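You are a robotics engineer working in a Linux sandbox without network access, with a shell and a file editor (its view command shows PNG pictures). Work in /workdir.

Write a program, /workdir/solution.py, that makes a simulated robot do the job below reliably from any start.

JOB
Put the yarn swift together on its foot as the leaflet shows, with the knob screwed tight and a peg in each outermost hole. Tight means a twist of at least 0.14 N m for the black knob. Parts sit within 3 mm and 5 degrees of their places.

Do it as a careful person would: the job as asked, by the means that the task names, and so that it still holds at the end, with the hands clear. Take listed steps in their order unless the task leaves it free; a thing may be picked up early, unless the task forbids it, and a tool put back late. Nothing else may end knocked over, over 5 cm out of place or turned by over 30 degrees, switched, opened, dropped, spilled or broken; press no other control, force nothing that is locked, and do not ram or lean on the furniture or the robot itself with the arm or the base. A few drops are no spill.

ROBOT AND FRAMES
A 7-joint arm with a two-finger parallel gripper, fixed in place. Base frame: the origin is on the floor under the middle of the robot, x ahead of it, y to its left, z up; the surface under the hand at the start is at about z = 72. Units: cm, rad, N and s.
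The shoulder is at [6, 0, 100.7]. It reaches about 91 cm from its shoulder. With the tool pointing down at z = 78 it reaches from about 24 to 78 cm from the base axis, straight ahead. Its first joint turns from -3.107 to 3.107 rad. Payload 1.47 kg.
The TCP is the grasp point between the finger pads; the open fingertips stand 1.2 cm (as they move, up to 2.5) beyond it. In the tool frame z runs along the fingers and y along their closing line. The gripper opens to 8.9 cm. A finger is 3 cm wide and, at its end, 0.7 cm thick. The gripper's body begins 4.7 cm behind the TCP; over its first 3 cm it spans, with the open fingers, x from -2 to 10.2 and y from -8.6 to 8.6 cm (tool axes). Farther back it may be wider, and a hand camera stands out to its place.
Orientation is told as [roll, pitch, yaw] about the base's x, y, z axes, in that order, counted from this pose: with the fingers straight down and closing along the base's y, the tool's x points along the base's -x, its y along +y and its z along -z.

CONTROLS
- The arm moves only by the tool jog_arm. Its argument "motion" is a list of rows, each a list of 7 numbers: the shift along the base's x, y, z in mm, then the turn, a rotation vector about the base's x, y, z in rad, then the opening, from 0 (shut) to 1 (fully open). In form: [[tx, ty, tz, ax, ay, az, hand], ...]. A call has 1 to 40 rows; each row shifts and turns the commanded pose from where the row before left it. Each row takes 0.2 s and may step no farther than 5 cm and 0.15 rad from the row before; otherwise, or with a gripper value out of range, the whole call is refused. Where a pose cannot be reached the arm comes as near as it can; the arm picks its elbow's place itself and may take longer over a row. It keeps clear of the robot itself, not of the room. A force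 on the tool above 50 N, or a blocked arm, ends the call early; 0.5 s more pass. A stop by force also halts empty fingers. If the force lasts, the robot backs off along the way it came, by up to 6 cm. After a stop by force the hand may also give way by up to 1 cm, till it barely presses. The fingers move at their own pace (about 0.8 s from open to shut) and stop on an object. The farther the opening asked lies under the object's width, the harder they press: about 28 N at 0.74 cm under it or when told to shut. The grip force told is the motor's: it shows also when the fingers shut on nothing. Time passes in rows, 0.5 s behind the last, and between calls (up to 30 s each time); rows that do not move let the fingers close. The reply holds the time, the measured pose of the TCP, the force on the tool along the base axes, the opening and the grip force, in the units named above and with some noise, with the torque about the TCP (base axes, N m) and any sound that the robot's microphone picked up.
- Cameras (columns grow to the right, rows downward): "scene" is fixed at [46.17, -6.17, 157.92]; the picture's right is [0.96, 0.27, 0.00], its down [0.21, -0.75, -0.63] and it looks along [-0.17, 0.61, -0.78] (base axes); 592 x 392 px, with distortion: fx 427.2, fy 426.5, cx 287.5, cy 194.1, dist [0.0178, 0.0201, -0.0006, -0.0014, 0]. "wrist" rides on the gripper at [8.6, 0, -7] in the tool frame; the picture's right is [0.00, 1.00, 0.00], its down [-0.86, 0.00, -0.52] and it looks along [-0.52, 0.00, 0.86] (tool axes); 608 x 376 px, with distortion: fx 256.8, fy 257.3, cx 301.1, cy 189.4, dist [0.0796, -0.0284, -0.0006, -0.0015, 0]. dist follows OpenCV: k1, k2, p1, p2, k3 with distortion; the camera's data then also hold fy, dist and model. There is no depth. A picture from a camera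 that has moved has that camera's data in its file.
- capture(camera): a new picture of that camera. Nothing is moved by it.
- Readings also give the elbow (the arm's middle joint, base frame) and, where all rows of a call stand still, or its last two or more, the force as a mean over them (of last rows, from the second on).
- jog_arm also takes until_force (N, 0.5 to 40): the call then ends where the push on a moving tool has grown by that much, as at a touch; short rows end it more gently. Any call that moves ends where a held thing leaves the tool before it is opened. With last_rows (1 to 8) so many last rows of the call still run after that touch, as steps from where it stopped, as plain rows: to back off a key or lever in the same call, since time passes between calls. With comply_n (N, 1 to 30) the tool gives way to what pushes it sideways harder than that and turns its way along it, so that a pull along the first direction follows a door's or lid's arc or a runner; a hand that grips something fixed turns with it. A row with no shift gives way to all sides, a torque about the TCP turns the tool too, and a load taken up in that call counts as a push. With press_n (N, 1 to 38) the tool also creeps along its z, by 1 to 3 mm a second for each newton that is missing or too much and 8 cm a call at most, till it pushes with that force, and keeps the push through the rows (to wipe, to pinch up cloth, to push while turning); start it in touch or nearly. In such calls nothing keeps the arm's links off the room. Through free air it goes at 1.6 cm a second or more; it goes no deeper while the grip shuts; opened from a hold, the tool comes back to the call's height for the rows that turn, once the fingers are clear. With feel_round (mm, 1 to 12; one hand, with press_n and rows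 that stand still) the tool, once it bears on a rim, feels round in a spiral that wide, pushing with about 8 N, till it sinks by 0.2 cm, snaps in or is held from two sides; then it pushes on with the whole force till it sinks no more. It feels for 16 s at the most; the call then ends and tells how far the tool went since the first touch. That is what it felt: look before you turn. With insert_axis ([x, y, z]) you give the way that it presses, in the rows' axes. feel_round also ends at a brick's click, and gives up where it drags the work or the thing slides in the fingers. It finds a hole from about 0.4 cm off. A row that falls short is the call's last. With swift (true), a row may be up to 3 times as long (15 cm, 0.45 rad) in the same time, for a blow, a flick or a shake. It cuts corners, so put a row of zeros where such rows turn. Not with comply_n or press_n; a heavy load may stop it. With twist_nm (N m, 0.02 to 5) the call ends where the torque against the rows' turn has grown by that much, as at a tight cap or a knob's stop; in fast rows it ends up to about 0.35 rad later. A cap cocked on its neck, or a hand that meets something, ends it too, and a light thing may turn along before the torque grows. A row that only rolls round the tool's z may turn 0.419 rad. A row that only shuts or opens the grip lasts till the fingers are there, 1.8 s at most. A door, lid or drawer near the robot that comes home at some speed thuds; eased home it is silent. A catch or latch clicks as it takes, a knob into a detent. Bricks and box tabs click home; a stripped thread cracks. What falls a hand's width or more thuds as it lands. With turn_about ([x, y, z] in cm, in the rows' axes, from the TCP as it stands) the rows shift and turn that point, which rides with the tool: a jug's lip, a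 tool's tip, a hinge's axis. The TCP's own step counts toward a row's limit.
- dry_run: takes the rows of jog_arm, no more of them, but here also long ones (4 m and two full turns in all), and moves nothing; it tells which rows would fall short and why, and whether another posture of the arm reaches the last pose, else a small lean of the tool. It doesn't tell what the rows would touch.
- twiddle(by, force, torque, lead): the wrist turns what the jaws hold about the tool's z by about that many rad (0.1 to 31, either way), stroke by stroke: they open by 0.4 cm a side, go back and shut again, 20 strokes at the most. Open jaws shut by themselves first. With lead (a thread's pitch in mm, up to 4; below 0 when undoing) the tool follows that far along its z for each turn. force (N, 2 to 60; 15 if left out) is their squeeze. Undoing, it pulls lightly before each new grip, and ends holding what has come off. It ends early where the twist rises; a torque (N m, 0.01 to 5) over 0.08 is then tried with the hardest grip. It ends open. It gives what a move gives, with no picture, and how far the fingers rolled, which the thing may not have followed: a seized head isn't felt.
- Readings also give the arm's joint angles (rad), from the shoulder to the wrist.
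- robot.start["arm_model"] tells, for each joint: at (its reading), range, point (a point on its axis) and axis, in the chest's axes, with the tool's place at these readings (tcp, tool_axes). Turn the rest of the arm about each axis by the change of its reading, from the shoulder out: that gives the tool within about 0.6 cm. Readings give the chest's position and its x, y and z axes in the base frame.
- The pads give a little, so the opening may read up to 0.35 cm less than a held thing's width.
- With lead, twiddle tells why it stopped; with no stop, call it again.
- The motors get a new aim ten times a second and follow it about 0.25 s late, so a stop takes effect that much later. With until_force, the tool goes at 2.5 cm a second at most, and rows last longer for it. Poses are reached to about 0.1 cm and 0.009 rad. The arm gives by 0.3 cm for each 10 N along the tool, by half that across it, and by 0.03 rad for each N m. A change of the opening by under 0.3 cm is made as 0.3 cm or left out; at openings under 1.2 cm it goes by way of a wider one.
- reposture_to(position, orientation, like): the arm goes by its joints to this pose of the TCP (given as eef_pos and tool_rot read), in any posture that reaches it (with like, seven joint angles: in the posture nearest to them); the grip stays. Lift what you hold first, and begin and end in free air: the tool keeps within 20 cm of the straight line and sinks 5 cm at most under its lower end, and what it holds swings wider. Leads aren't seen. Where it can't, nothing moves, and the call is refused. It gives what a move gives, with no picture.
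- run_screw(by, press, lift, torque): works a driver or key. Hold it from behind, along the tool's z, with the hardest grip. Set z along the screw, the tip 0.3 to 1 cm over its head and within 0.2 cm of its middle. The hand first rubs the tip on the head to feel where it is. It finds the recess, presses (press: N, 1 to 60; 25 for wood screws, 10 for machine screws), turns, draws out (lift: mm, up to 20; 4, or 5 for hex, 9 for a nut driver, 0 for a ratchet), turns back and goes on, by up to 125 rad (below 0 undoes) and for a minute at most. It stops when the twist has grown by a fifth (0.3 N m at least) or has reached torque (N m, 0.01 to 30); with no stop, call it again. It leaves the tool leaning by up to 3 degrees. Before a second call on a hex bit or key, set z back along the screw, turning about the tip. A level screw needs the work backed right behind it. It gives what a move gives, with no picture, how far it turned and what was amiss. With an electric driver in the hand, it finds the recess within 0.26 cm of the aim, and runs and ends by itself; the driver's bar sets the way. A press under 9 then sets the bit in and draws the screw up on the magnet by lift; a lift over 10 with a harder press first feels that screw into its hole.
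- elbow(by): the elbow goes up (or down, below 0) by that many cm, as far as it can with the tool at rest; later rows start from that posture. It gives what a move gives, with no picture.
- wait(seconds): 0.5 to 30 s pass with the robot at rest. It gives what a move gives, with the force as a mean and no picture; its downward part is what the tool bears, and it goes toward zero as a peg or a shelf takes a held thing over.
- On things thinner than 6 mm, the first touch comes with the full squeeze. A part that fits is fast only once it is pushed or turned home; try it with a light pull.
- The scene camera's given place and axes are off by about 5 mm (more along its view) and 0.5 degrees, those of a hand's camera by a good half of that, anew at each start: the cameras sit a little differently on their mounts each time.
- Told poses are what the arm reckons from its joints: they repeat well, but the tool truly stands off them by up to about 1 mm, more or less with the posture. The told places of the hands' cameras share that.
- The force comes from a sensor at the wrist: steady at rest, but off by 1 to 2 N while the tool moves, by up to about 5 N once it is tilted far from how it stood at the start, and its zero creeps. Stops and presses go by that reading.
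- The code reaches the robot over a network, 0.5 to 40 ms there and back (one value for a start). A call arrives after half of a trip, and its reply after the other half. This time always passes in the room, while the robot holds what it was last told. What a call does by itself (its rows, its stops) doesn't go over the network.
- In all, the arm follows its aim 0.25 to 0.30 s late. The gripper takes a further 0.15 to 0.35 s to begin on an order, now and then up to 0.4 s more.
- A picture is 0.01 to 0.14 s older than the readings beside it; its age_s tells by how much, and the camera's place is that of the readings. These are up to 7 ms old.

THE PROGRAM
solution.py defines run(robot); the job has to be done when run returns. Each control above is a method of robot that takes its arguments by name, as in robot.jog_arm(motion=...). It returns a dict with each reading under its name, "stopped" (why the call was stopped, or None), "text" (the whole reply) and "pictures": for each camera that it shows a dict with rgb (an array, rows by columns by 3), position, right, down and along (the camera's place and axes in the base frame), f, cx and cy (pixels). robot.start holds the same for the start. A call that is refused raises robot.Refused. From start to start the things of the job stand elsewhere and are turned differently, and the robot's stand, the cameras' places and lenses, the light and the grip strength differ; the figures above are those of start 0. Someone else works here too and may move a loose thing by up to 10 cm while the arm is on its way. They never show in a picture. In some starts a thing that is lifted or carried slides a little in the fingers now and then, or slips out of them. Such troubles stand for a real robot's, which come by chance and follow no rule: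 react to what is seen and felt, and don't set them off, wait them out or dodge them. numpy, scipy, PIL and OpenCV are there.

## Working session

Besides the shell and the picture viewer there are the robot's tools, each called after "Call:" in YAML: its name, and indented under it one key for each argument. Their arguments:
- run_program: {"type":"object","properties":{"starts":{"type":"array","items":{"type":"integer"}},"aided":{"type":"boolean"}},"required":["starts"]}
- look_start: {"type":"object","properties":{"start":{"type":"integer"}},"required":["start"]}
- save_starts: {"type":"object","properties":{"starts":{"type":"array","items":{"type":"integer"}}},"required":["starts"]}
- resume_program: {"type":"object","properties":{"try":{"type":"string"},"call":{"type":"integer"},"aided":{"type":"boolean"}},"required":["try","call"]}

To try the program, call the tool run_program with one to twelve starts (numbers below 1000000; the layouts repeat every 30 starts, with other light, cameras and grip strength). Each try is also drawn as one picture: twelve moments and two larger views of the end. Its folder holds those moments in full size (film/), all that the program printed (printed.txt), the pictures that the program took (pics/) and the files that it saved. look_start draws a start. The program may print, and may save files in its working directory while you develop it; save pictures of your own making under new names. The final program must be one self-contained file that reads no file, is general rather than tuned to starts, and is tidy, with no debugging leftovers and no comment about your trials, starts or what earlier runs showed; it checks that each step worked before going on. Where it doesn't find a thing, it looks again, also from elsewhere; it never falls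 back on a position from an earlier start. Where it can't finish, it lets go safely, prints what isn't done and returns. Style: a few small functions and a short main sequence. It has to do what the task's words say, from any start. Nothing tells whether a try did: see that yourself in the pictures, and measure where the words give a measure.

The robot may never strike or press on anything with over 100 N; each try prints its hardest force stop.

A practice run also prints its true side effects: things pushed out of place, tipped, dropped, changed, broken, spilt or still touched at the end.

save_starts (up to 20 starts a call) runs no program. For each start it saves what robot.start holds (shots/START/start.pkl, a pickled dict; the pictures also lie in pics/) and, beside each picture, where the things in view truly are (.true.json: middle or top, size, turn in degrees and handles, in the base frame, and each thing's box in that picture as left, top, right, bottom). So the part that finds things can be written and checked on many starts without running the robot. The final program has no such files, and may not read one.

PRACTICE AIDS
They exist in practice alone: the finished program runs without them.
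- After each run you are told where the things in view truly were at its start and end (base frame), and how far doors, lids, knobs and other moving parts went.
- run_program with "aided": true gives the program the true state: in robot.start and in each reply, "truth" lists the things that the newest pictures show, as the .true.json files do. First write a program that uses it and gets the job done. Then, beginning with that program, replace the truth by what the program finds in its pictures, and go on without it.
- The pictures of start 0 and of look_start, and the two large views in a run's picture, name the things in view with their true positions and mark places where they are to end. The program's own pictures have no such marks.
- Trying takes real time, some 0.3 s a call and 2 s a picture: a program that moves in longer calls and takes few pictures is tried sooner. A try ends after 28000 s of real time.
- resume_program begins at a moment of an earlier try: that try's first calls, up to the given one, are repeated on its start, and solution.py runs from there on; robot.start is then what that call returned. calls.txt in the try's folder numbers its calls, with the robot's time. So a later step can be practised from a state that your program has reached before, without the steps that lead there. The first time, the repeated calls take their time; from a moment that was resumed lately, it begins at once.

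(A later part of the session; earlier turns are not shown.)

Call:
run_program:
  starts: [186,189,190,191,192,193,194,217,222,223,224,241]
  aided: true

```text
start 186: the program ran to its end; ended at 307 s after 125 calls; force stops 0; side effects: none; picture: runs/076_start186/film.png
truly, at the start (base frame, cm): brass washer middle [47.7, 22.3, 73.4], turned -36.0 degrees; dark swift arm middle [25.3, 56.4, 72.9], turned -45.0 degrees; pale swift arm middle [23.8, 64.3, 72.9], turned -42.0 degrees; swift peg middle [59.2, 34.9, 77.5], turned -36.0 degrees; swift peg middle [56.1, 37.1, 77.5], turned -36.0 degrees; swift peg middle [56.9, 31.8, 77.5], turned -36.0 degrees; swift peg middle [53.9, 34.0, 77.5], turned -36.0 degrees; black knob middle [39.5, 31.2, 73.0], turned -159.0 degrees
truly, at the end (base frame, cm): dark swift arm middle [37.8, 40.7, 78.6], turned 45.0 degrees; pale swift arm middle [37.8, 40.7, 78.6], turned -45.0 degrees; swift peg middle [59.2, 34.9, 77.5], turned -36.0 degrees; swift peg middle [56.1, 37.1, 77.5], turned -36.0 degrees; swift peg middle [56.9, 31.8, 77.5], turned -36.0 degrees; swift peg middle [53.9, 34.0, 77.5], turned -36.0 degrees; black knob middle [45.9, 31.5, 73.0], turned -164.0 degrees; peg board middle [50.3, 26.0, 73.0], turned -36.0 degrees; leaflet middle [60.3, 56.5, 85.3], turned -42.0 degrees
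the knob has moved; looking again
Not done: knob, peg (not found: knob)

start 189: the program ran to its end; ended at 698 s after 256 calls; force stops 0; side effects: none; picture: runs/076_start189/film.png
truly, at the start (base frame, cm): brass washer middle [37.9, 22.7, 73.4], turned -52.0 degrees; dark swift arm middle [17.9, 56.6, 72.9], turned -46.0 degrees; pale swift arm middle [21.8, 71.6, 72.9], turned 125.0 degrees; swift peg middle [52.4, 31.6, 77.5], turned -52.0 degrees; swift peg middle [50.1, 34.6, 77.5], turned -52.0 degrees; swift peg middle [49.4, 29.3, 77.5], turned -52.0 degrees; swift peg middle [47.1, 32.3, 77.5], turned -52.0 degrees; black knob middle [35.2, 50.1, 73.0], turned 72.0 degrees; peg board middle [41.5, 25.5, 73.0], turned -52.0 degrees
truly, at the end (base frame, cm): dark swift arm middle [30.7, 40.7, 78.6], turned 7.0 degrees; pale swift arm middle [30.7, 40.7, 78.6], turned 98.0 degrees; swift peg middle [46.8, 42.9, 83.0], turned 16.0 degrees; swift peg middle [14.7, 38.6, 83.0], turned -65.0 degrees; swift peg middle [32.7, 24.6, 83.0], turned -74.0 degrees; swift peg middle [28.8, 56.8, 83.0], turned -127.0 degrees; black knob middle [30.8, 40.7, 80.6], turned 115.0 degrees; peg board middle [41.5, 25.5, 73.0], turned -52.0 degrees; leaflet middle [53.2, 57.3, 85.3], turned -46.0 degrees
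The swift is put together.

start 190: the program ran to its end; ended at 823 s after 305 calls; force stops 0; side effects: none; picture: runs/076_start190/film.png
truly, at the start (base frame, cm): brass washer middle [58.9, 16.4, 73.4], turned -42.0 degrees; dark swift arm middle [36.4, 55.1, 72.9], turned -43.0 degrees; pale swift arm middle [29.4, 60.1, 72.9], turned -53.0 degrees; swift peg middle [71.6, 27.6, 77.5], turned -42.0 degrees; swift peg middle [68.8, 30.2, 77.5], turned -42.0 degrees; swift peg middle [69.1, 24.8, 77.5], turned -42.0 degrees; swift peg middle [66.3, 27.4, 77.5], turned -42.0 degrees; black knob middle [54.9, 44.6, 73.0], turned 6.0 degrees
truly, at the end (base frame, cm): dark swift arm middle [48.5, 37.1, 78.6], turned -75.0 degrees; pale swift arm middle [48.5, 37.1, 78.6], turned 14.0 degrees; swift peg middle [32.8, 33.0, 83.0], turned 94.0 degrees; swift peg middle [64.2, 41.2, 83.0], turned 12.0 degrees; swift peg middle [44.5, 52.9, 83.0], turned -119.0 degrees; swift peg middle [52.5, 21.4, 83.0], turned -64.0 degrees; black knob middle [48.4, 37.1, 80.6], turned 84.0 degrees; peg board middle [61.9, 19.8, 73.0], turned -42.0 degrees; leaflet middle [70.9, 53.4, 85.3], turned -47.0 degrees
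the knob has moved; looking again
the peg has slid in the fingers; looking again
The swift is put together.

start 191: the program ran to its end; ended at 683 s after 254 calls; force stops 0; side effects: none; picture: runs/076_start191/film.png
truly, at the start (base frame, cm): brass washer middle [39.2, 28.6, 73.4], turned -46.0 degrees; dark swift arm middle [21.6, 65.2, 72.9], turned -46.0 degrees; pale swift arm middle [18.8, 71.3, 72.9], turned -47.0 degrees; swift peg middle [52.8, 38.9, 77.5], turned -46.0 degrees; swift peg middle [50.1, 41.6, 77.5], turned -46.0 degrees; swift peg middle [50.0, 36.3, 77.5], turned -46.0 degrees; swift peg middle [47.4, 39.0, 77.5], turned -46.0 degrees; black knob middle [27.8, 58.4, 73.0], turned -156.0 degrees
truly, at the end (base frame, cm): dark swift arm middle [34.3, 44.2, 78.6], turned 45.0 degrees; pale swift arm middle [34.3, 44.2, 78.6], turned -45.0 degrees; swift peg middle [22.9, 55.6, 83.0], turned 31.0 degrees; swift peg middle [45.8, 32.7, 83.0], turned -40.0 degrees; swift peg middle [22.9, 32.7, 83.0], turned 50.0 degrees; swift peg middle [45.7, 55.8, 83.0], turned 81.0 degrees; black knob middle [34.3, 44.2, 80.6], turned -159.0 degrees; peg board middle [42.5, 31.7, 73.0], turned -46.0 degrees; leaflet middle [57.1, 59.2, 85.3], turned -45.0 degrees; light switch rocker middle [71.1, 61.2, 119.3], turned to 7.0 degrees (shut -7.0, open 7.0)
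truly, parts that move: light switch rocker turns from -7 (shut) to 7 (open) degrees: 7 at the start, 7 to 7 on the way, 7 at the end
The swift is put together.

start 192: the program ran to its end; ended at 690 s after 254 calls; force stops 0; side effects: none; picture: runs/076_start192/film.png
truly, at the start (base frame, cm): brass washer middle [44.4, 31.4, 73.4], turned -56.0 degrees; dark swift arm middle [27.9, 68.3, 72.9], turned -46.0 degrees; pale swift arm middle [29.6, 80.0, 72.9], turned 130.0 degrees; swift peg middle [59.5, 39.2, 77.5], turned -56.0 degrees; swift peg middle [57.4, 42.3, 77.5], turned -56.0 degrees; swift peg middle [56.4, 37.1, 77.5], turned -56.0 degrees; swift peg middle [54.2, 40.2, 77.5], turned -56.0 degrees; black knob middle [49.0, 34.4, 73.4], turned 39.0 degrees; peg board middle [48.1, 33.9, 73.0], turned -56.0 degrees; leaflet middle [59.5, 60.6, 85.3], turned -46.0 degrees
truly, at the end (base frame, cm): dark swift arm middle [37.8, 47.8, 78.6], turned 8.0 degrees; pale swift arm middle [37.8, 47.7, 78.6], turned 98.0 degrees; swift peg middle [53.9, 49.9, 83.0], turned 0.0 degrees; swift peg middle [21.8, 45.6, 83.0], turned -70.0 degrees; swift peg middle [35.7, 63.9, 83.0], turned -98.0 degrees; swift peg middle [39.9, 31.7, 83.0], turned -90.0 degrees; black knob middle [37.8, 47.7, 80.6], turned 67.0 degrees; peg board middle [48.1, 33.9, 73.0], turned -56.0 degrees; leaflet middle [59.5, 60.6, 85.3], turned -46.0 degrees; light switch rocker middle [74.6, 64.7, 119.3], turned to 7.0 degrees (shut -7.0, open 7.0)
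truly, parts that move: light switch rocker turns from -7 (shut) to 7 (open) degrees: 7 at the start, 7 to 7 on the way, 7 at the end
The swift is put together.

start 193: the program ran to its end; ended at 775 s after 273 calls; force stops 0; side effects: none; picture: runs/076_start193/film.png
truly, at the start (base frame, cm): brass washer middle [42.1, 16.8, 73.4], turned -39.0 degrees; dark swift arm middle [24.7, 46.8, 72.9], turned -46.0 degrees; pale swift arm middle [23.4, 57.6, 72.9], turned 148.0 degrees; swift peg middle [54.3, 28.7, 77.5], turned -39.0 degrees; swift peg middle [51.3, 31.1, 77.5], turned -39.0 degrees; swift peg middle [51.9, 25.7, 77.5], turned -39.0 degrees; swift peg middle [48.9, 28.1, 77.5], turned -39.0 degrees; black knob middle [37.3, 45.7, 73.0], turned -128.0 degrees; peg board middle [45.0, 20.3, 73.0], turned -39.0 degrees
truly, at the end (base frame, cm): dark swift arm middle [37.8, 33.6, 78.6], turned 30.0 degrees; pale swift arm middle [37.9, 33.5, 78.6], turned 120.0 degrees; swift peg middle [23.8, 25.5, 83.0], turned 40.0 degrees; swift peg middle [51.9, 41.7, 83.0], turned 72.0 degrees; swift peg middle [29.7, 47.6, 83.0], turned 10.0 degrees; swift peg middle [45.9, 19.5, 83.0], turned -37.0 degrees; black knob middle [37.8, 33.6, 80.6], turned -116.0 degrees; peg board middle [45.0, 20.3, 73.0], turned -39.0 degrees; leaflet middle [61.0, 47.7, 85.3], turned -46.0 degrees
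a part slipped out of the fingers; looking again
The swift is put together.

start 194: the program ran to its end; ended at 1525 s after 560 calls; force stops 0; side effects: none; picture: runs/076_start194/film.png
truly, at the start (base frame, cm): brass washer middle [58.3, 22.7, 73.4], turned -49.0 degrees; dark swift arm middle [36.1, 54.1, 72.9], turned -48.0 degrees; pale swift arm middle [33.0, 63.0, 72.9], turned -38.0 degrees; swift peg middle [72.4, 32.2, 77.5], turned -49.0 degrees; swift peg middle [69.9, 35.1, 77.5], turned -49.0 degrees; swift peg middle [69.5, 29.8, 77.5], turned -49.0 degrees; swift peg middle [67.0, 32.7, 77.5], turned -49.0 degrees; black knob middle [48.4, 27.3, 73.0], turned -102.0 degrees; peg board middle [61.7, 25.6, 73.0], turned -49.0 degrees; leaflet middle [71.9, 52.2, 85.3], turned -45.0 degrees
truly, at the end (base frame, cm): dark swift arm middle [48.4, 37.2, 78.6], turned 75.0 degrees; pale swift arm middle [48.4, 37.2, 78.6], turned -14.0 degrees; swift peg middle [52.4, 52.9, 83.0], turned -94.0 degrees; swift peg middle [44.4, 21.5, 83.0], turned -172.0 degrees; swift peg middle [63.5, 32.6, 83.4], turned 84.0 degrees; swift peg middle [46.7, 59.0, 72.9], turned 64.0 degrees; black knob middle [48.4, 37.1, 80.6], turned -121.0 degrees; peg board middle [61.7, 25.6, 73.0], turned -49.0 degrees; leaflet middle [71.9, 52.2, 85.3], turned -45.0 degrees; light switch rocker middle [85.2, 54.1, 119.3], turned to 7.0 degrees (shut -7.0, open 7.0)
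truly, parts that move: light switch rocker turns from -7 (shut) to 7 (open) degrees: 7 at the start, 7 to 7 on the way, 7 at the end
no room to take the peg; looking again
no room to take the peg; looking again
the peg is not where it was; looking again
the peg is not where it was; looking again
the peg is not where it was; looking again
no room to take the peg; looking again
the peg is not where it was; looking again
no room to take the peg; looking again
the peg is not where it was; looking again
no room to take the peg; looking again
the peg is not where it was; looking again
no room to take the peg; looking again
no room to take the peg; looking again
Not done: peg (the peg does not go into its place)

start 217: the program ran to its end; ended at 1104 s after 391 calls; force stops 0; side effects: none; picture: runs/076_start217/film.png
truly, at the start (base frame, cm): brass washer middle [39.5, 20.6, 73.4], turned -54.0 degrees; dark swift arm middle [23.5, 54.1, 72.9], turned -47.0 degrees; pale swift arm middle [16.8, 62.4, 72.9], turned -47.0 degrees; swift peg middle [54.3, 29.0, 77.5], turned -54.0 degrees; swift peg middle [52.1, 32.1, 77.5], turned -54.0 degrees; swift peg middle [51.2, 26.7, 77.5], turned -54.0 degrees; swift peg middle [49.0, 29.8, 77.5], turned -54.0 degrees; black knob middle [21.3, 35.2, 73.0], turned 165.0 degrees; peg board middle [43.1, 23.3, 73.0], turned -54.0 degrees
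truly, at the end (base frame, cm): dark swift arm middle [34.2, 37.2, 78.6], turned 37.0 degrees; pale swift arm middle [34.2, 37.1, 78.6], turned -53.0 degrees; swift peg middle [21.3, 27.3, 83.0], turned 117.0 degrees; swift peg middle [24.4, 50.1, 83.0], turned -46.0 degrees; swift peg middle [47.1, 47.0, 83.0], turned 45.0 degrees; swift peg middle [39.8, 41.2, 72.9], turned -154.0 degrees; black knob middle [34.3, 37.1, 80.6], turned 116.0 degrees; peg board middle [43.1, 23.3, 73.0], turned -54.0 degrees; leaflet middle [57.3, 52.9, 85.3], turned -46.0 degrees
a part slipped out of the fingers; looking again
a part slipped out of the fingers; looking again
the peg has slid in the fingers; looking again
no room to take the peg; looking again
no room to take the peg; looking again
no room to take the peg; looking again
no room to take the peg; looking again
no room to take the peg; looking again
no room to take the peg; looking again
no room to take the peg; looking again
no room to take the peg; looking again
no room to take the peg; looking again
no room to take the peg; looking again
no room to take the peg; looking again
no room to take the peg; looking again
no room to take the peg; looking again
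no room to take the peg; looking again
no room to take the peg; looking again
Not done: peg (the peg does not go into its place)

start 222: the program ran to its end; ended at 850 s after 329 calls; force stops 0; side effects: none; picture: runs/076_start222/film.png
truly, at the start (base frame, cm): brass washer middle [44.4, 31.4, 73.4], turned -56.0 degrees; dark swift arm middle [27.9, 68.3, 72.9], turned -46.0 degrees; pale swift arm middle [29.6, 80.0, 72.9], turned 130.0 degrees; swift peg middle [59.5, 39.2, 77.5], turned -56.0 degrees; swift peg middle [57.4, 42.3, 77.5], turned -56.0 degrees; swift peg middle [56.4, 37.1, 77.5], turned -56.0 degrees; swift peg middle [54.2, 40.2, 77.5], turned -56.0 degrees; black knob middle [49.0, 34.4, 73.4], turned 39.0 degrees
truly, at the end (base frame, cm): dark swift arm middle [37.8, 47.7, 78.6], turned 8.0 degrees; pale swift arm middle [37.9, 47.7, 78.6], turned 98.0 degrees; swift peg middle [54.0, 49.9, 83.0], turned 0.0 degrees; swift peg middle [21.8, 45.5, 83.0], turned -71.0 degrees; swift peg middle [40.0, 31.7, 83.0], turned -90.0 degrees; swift peg middle [35.7, 63.8, 83.0], turned -8.0 degrees; black knob middle [37.8, 47.7, 80.6], turned 67.0 degrees; peg board middle [48.1, 34.1, 73.0], turned -57.0 degrees; leaflet middle [59.5, 60.6, 85.3], turned -46.0 degrees; light switch rocker middle [74.6, 64.7, 119.3], turned to 7.0 degrees (shut -7.0, open 7.0)
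truly, parts that move: light switch rocker turns from -7 (shut) to 7 (open) degrees: 7 at the start, 7 to 7 on the way, 7 at the end
no room to take the washer; looking again
the peg has slid in the fingers; looking again
the peg has slid in the fingers; looking again
The swift is put together.

start 223: the program ran to its end; ended at 703 s after 254 calls; force stops 0; side effects: none; picture: runs/076_start223/film.png
truly, at the start (base frame, cm): brass washer middle [42.1, 16.8, 73.4], turned -39.0 degrees; dark swift arm middle [24.7, 46.8, 72.9], turned -46.0 degrees; pale swift arm middle [23.4, 57.6, 72.9], turned 148.0 degrees; swift peg middle [54.3, 28.7, 77.5], turned -39.0 degrees; swift peg middle [51.3, 31.1, 77.5], turned -39.0 degrees; swift peg middle [51.9, 25.7, 77.5], turned -39.0 degrees; swift peg middle [48.9, 28.1, 77.5], turned -39.0 degrees; black knob middle [37.3, 45.7, 73.0], turned -128.0 degrees
truly, at the end (base frame, cm): dark swift arm middle [37.8, 33.6, 78.6], turned 30.0 degrees; pale swift arm middle [37.9, 33.6, 78.6], turned 120.0 degrees; swift peg middle [23.8, 25.5, 83.0], turned 52.0 degrees; swift peg middle [51.9, 41.7, 83.0], turned 73.0 degrees; swift peg middle [29.7, 47.7, 83.0], turned 10.0 degrees; swift peg middle [45.9, 19.5, 83.0], turned -38.0 degrees; black knob middle [37.8, 33.6, 80.6], turned -114.0 degrees; peg board middle [45.0, 20.3, 73.0], turned -39.0 degrees; leaflet middle [61.0, 47.7, 85.3], turned -46.0 degrees; light switch rocker middle [74.6, 50.6, 119.3], turned to 7.0 degrees (shut -7.0, open 7.0)
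truly, parts that move: light switch rocker turns from -7 (shut) to 7 (open) degrees: 7 at the start, 7 to 7 on the way, 7 at the end
The swift is put together.

start 224: the program ran to its end; ended at 1158 s after 423 calls; force stops 0; side effects: none; picture: runs/076_start224/film.png
truly, at the start (base frame, cm): brass washer middle [58.3, 22.7, 73.4], turned -49.0 degrees; dark swift arm middle [36.1, 54.1, 72.9], turned -48.0 degrees; pale swift arm middle [33.0, 63.0, 72.9], turned -38.0 degrees; swift peg middle [72.4, 32.2, 77.5], turned -49.0 degrees; swift peg middle [69.9, 35.1, 77.5], turned -49.0 degrees; swift peg middle [69.5, 29.8, 77.5], turned -49.0 degrees; swift peg middle [67.0, 32.7, 77.5], turned -49.0 degrees; black knob middle [48.4, 27.3, 73.0], turned -102.0 degrees
truly, at the end (base frame, cm): dark swift arm middle [48.4, 37.2, 78.6], turned 39.0 degrees; pale swift arm middle [48.4, 37.1, 78.6], turned -50.0 degrees; swift peg middle [38.2, 49.8, 83.0], turned -40.0 degrees; swift peg middle [36.0, 26.7, 83.0], turned 120.0 degrees; swift peg middle [60.8, 47.6, 83.0], turned -11.0 degrees; swift peg middle [48.0, 44.3, 72.9], turned 76.0 degrees; black knob middle [48.4, 37.1, 80.6], turned -152.0 degrees; peg board middle [61.7, 25.6, 73.0], turned -49.0 degrees; leaflet middle [71.9, 52.2, 85.3], turned -45.0 degrees; light switch rocker middle [85.2, 54.1, 119.3], turned to 7.0 degrees (shut -7.0, open 7.0)
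truly, parts that move: light switch rocker turns from -7 (shut) to 7 (open) degrees: 7 at the start, 7 to 7 on the way, 7 at the end
the peg has slid in the fingers; looking again
no room to take the peg; looking again
no room to take the peg; looking again
no room to take the peg; looking again
no room to take the peg; looking again
no room to take the peg; looking again
no room to take the peg; looking again
no room to take the peg; looking again
no room to take the peg; looking again
no room to take the peg; looking again
no room to take the peg; looking again
no room to take the peg; looking again
no room to take the peg; looking again
no room to take the peg; looking again
no room to take the peg; looking again
no room to take the peg; looking again
Not done: peg (the peg does not go into its place)

start 241: the program ran to its end; ended at 759 s after 273 calls; force stops 0; side effects: none; picture: runs/076_start241/film.png
truly, at the start (base frame, cm): brass washer middle [50.3, 30.5, 73.4], turned -45.0 degrees; dark swift arm middle [28.9, 68.6, 72.9], turned -46.0 degrees; pale swift arm middle [27.6, 78.0, 72.9], turned -47.0 degrees; swift peg middle [63.6, 41.1, 77.5], turned -45.0 degrees; swift peg middle [60.9, 43.8, 77.5], turned -45.0 degrees; swift peg middle [60.9, 38.4, 77.5], turned -45.0 degrees; swift peg middle [58.2, 41.1, 77.5], turned -45.0 degrees; black knob middle [45.2, 42.7, 73.0], turned 135.0 degrees
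truly, at the end (base frame, cm): dark swift arm middle [41.4, 51.2, 78.6], turned 15.0 degrees; pale swift arm middle [41.4, 51.2, 78.6], turned -75.0 degrees; swift peg middle [45.7, 35.6, 83.0], turned -68.0 degrees; swift peg middle [37.1, 66.9, 83.0], turned -59.0 degrees; swift peg middle [25.8, 47.0, 83.0], turned 92.0 degrees; swift peg middle [57.1, 55.5, 83.0], turned -19.0 degrees; black knob middle [41.4, 51.3, 80.6], turned 95.0 degrees; peg board middle [53.4, 33.7, 73.0], turned -45.0 degrees; leaflet middle [64.4, 67.2, 85.3], turned -45.0 degrees
The swift is put together.
```

```bash
cd /workdir && ls && wc -l src/*.py && ls runs | tail -20
```

```text
__pycache__
data
dev
pics
runs
shots
solution.py
src
start0
tmp
  170 src/a_head.py
  290 src/b_view.py
  105 src/c_find.py
  216 src/d_plan.py
  118 src/e_hand.py
  146 src/f_survey.py
  403 src/g_steps.py
 1448 total
070_start219
070_start220
070_start221
071_start163
072_start163
073_start163
074_start163
075_start210
076_start186
076_start189
076_start190
076_start191
076_start192
076_start193
076_start194
076_start217
076_start222
076_start223
076_start224
076_start241
```

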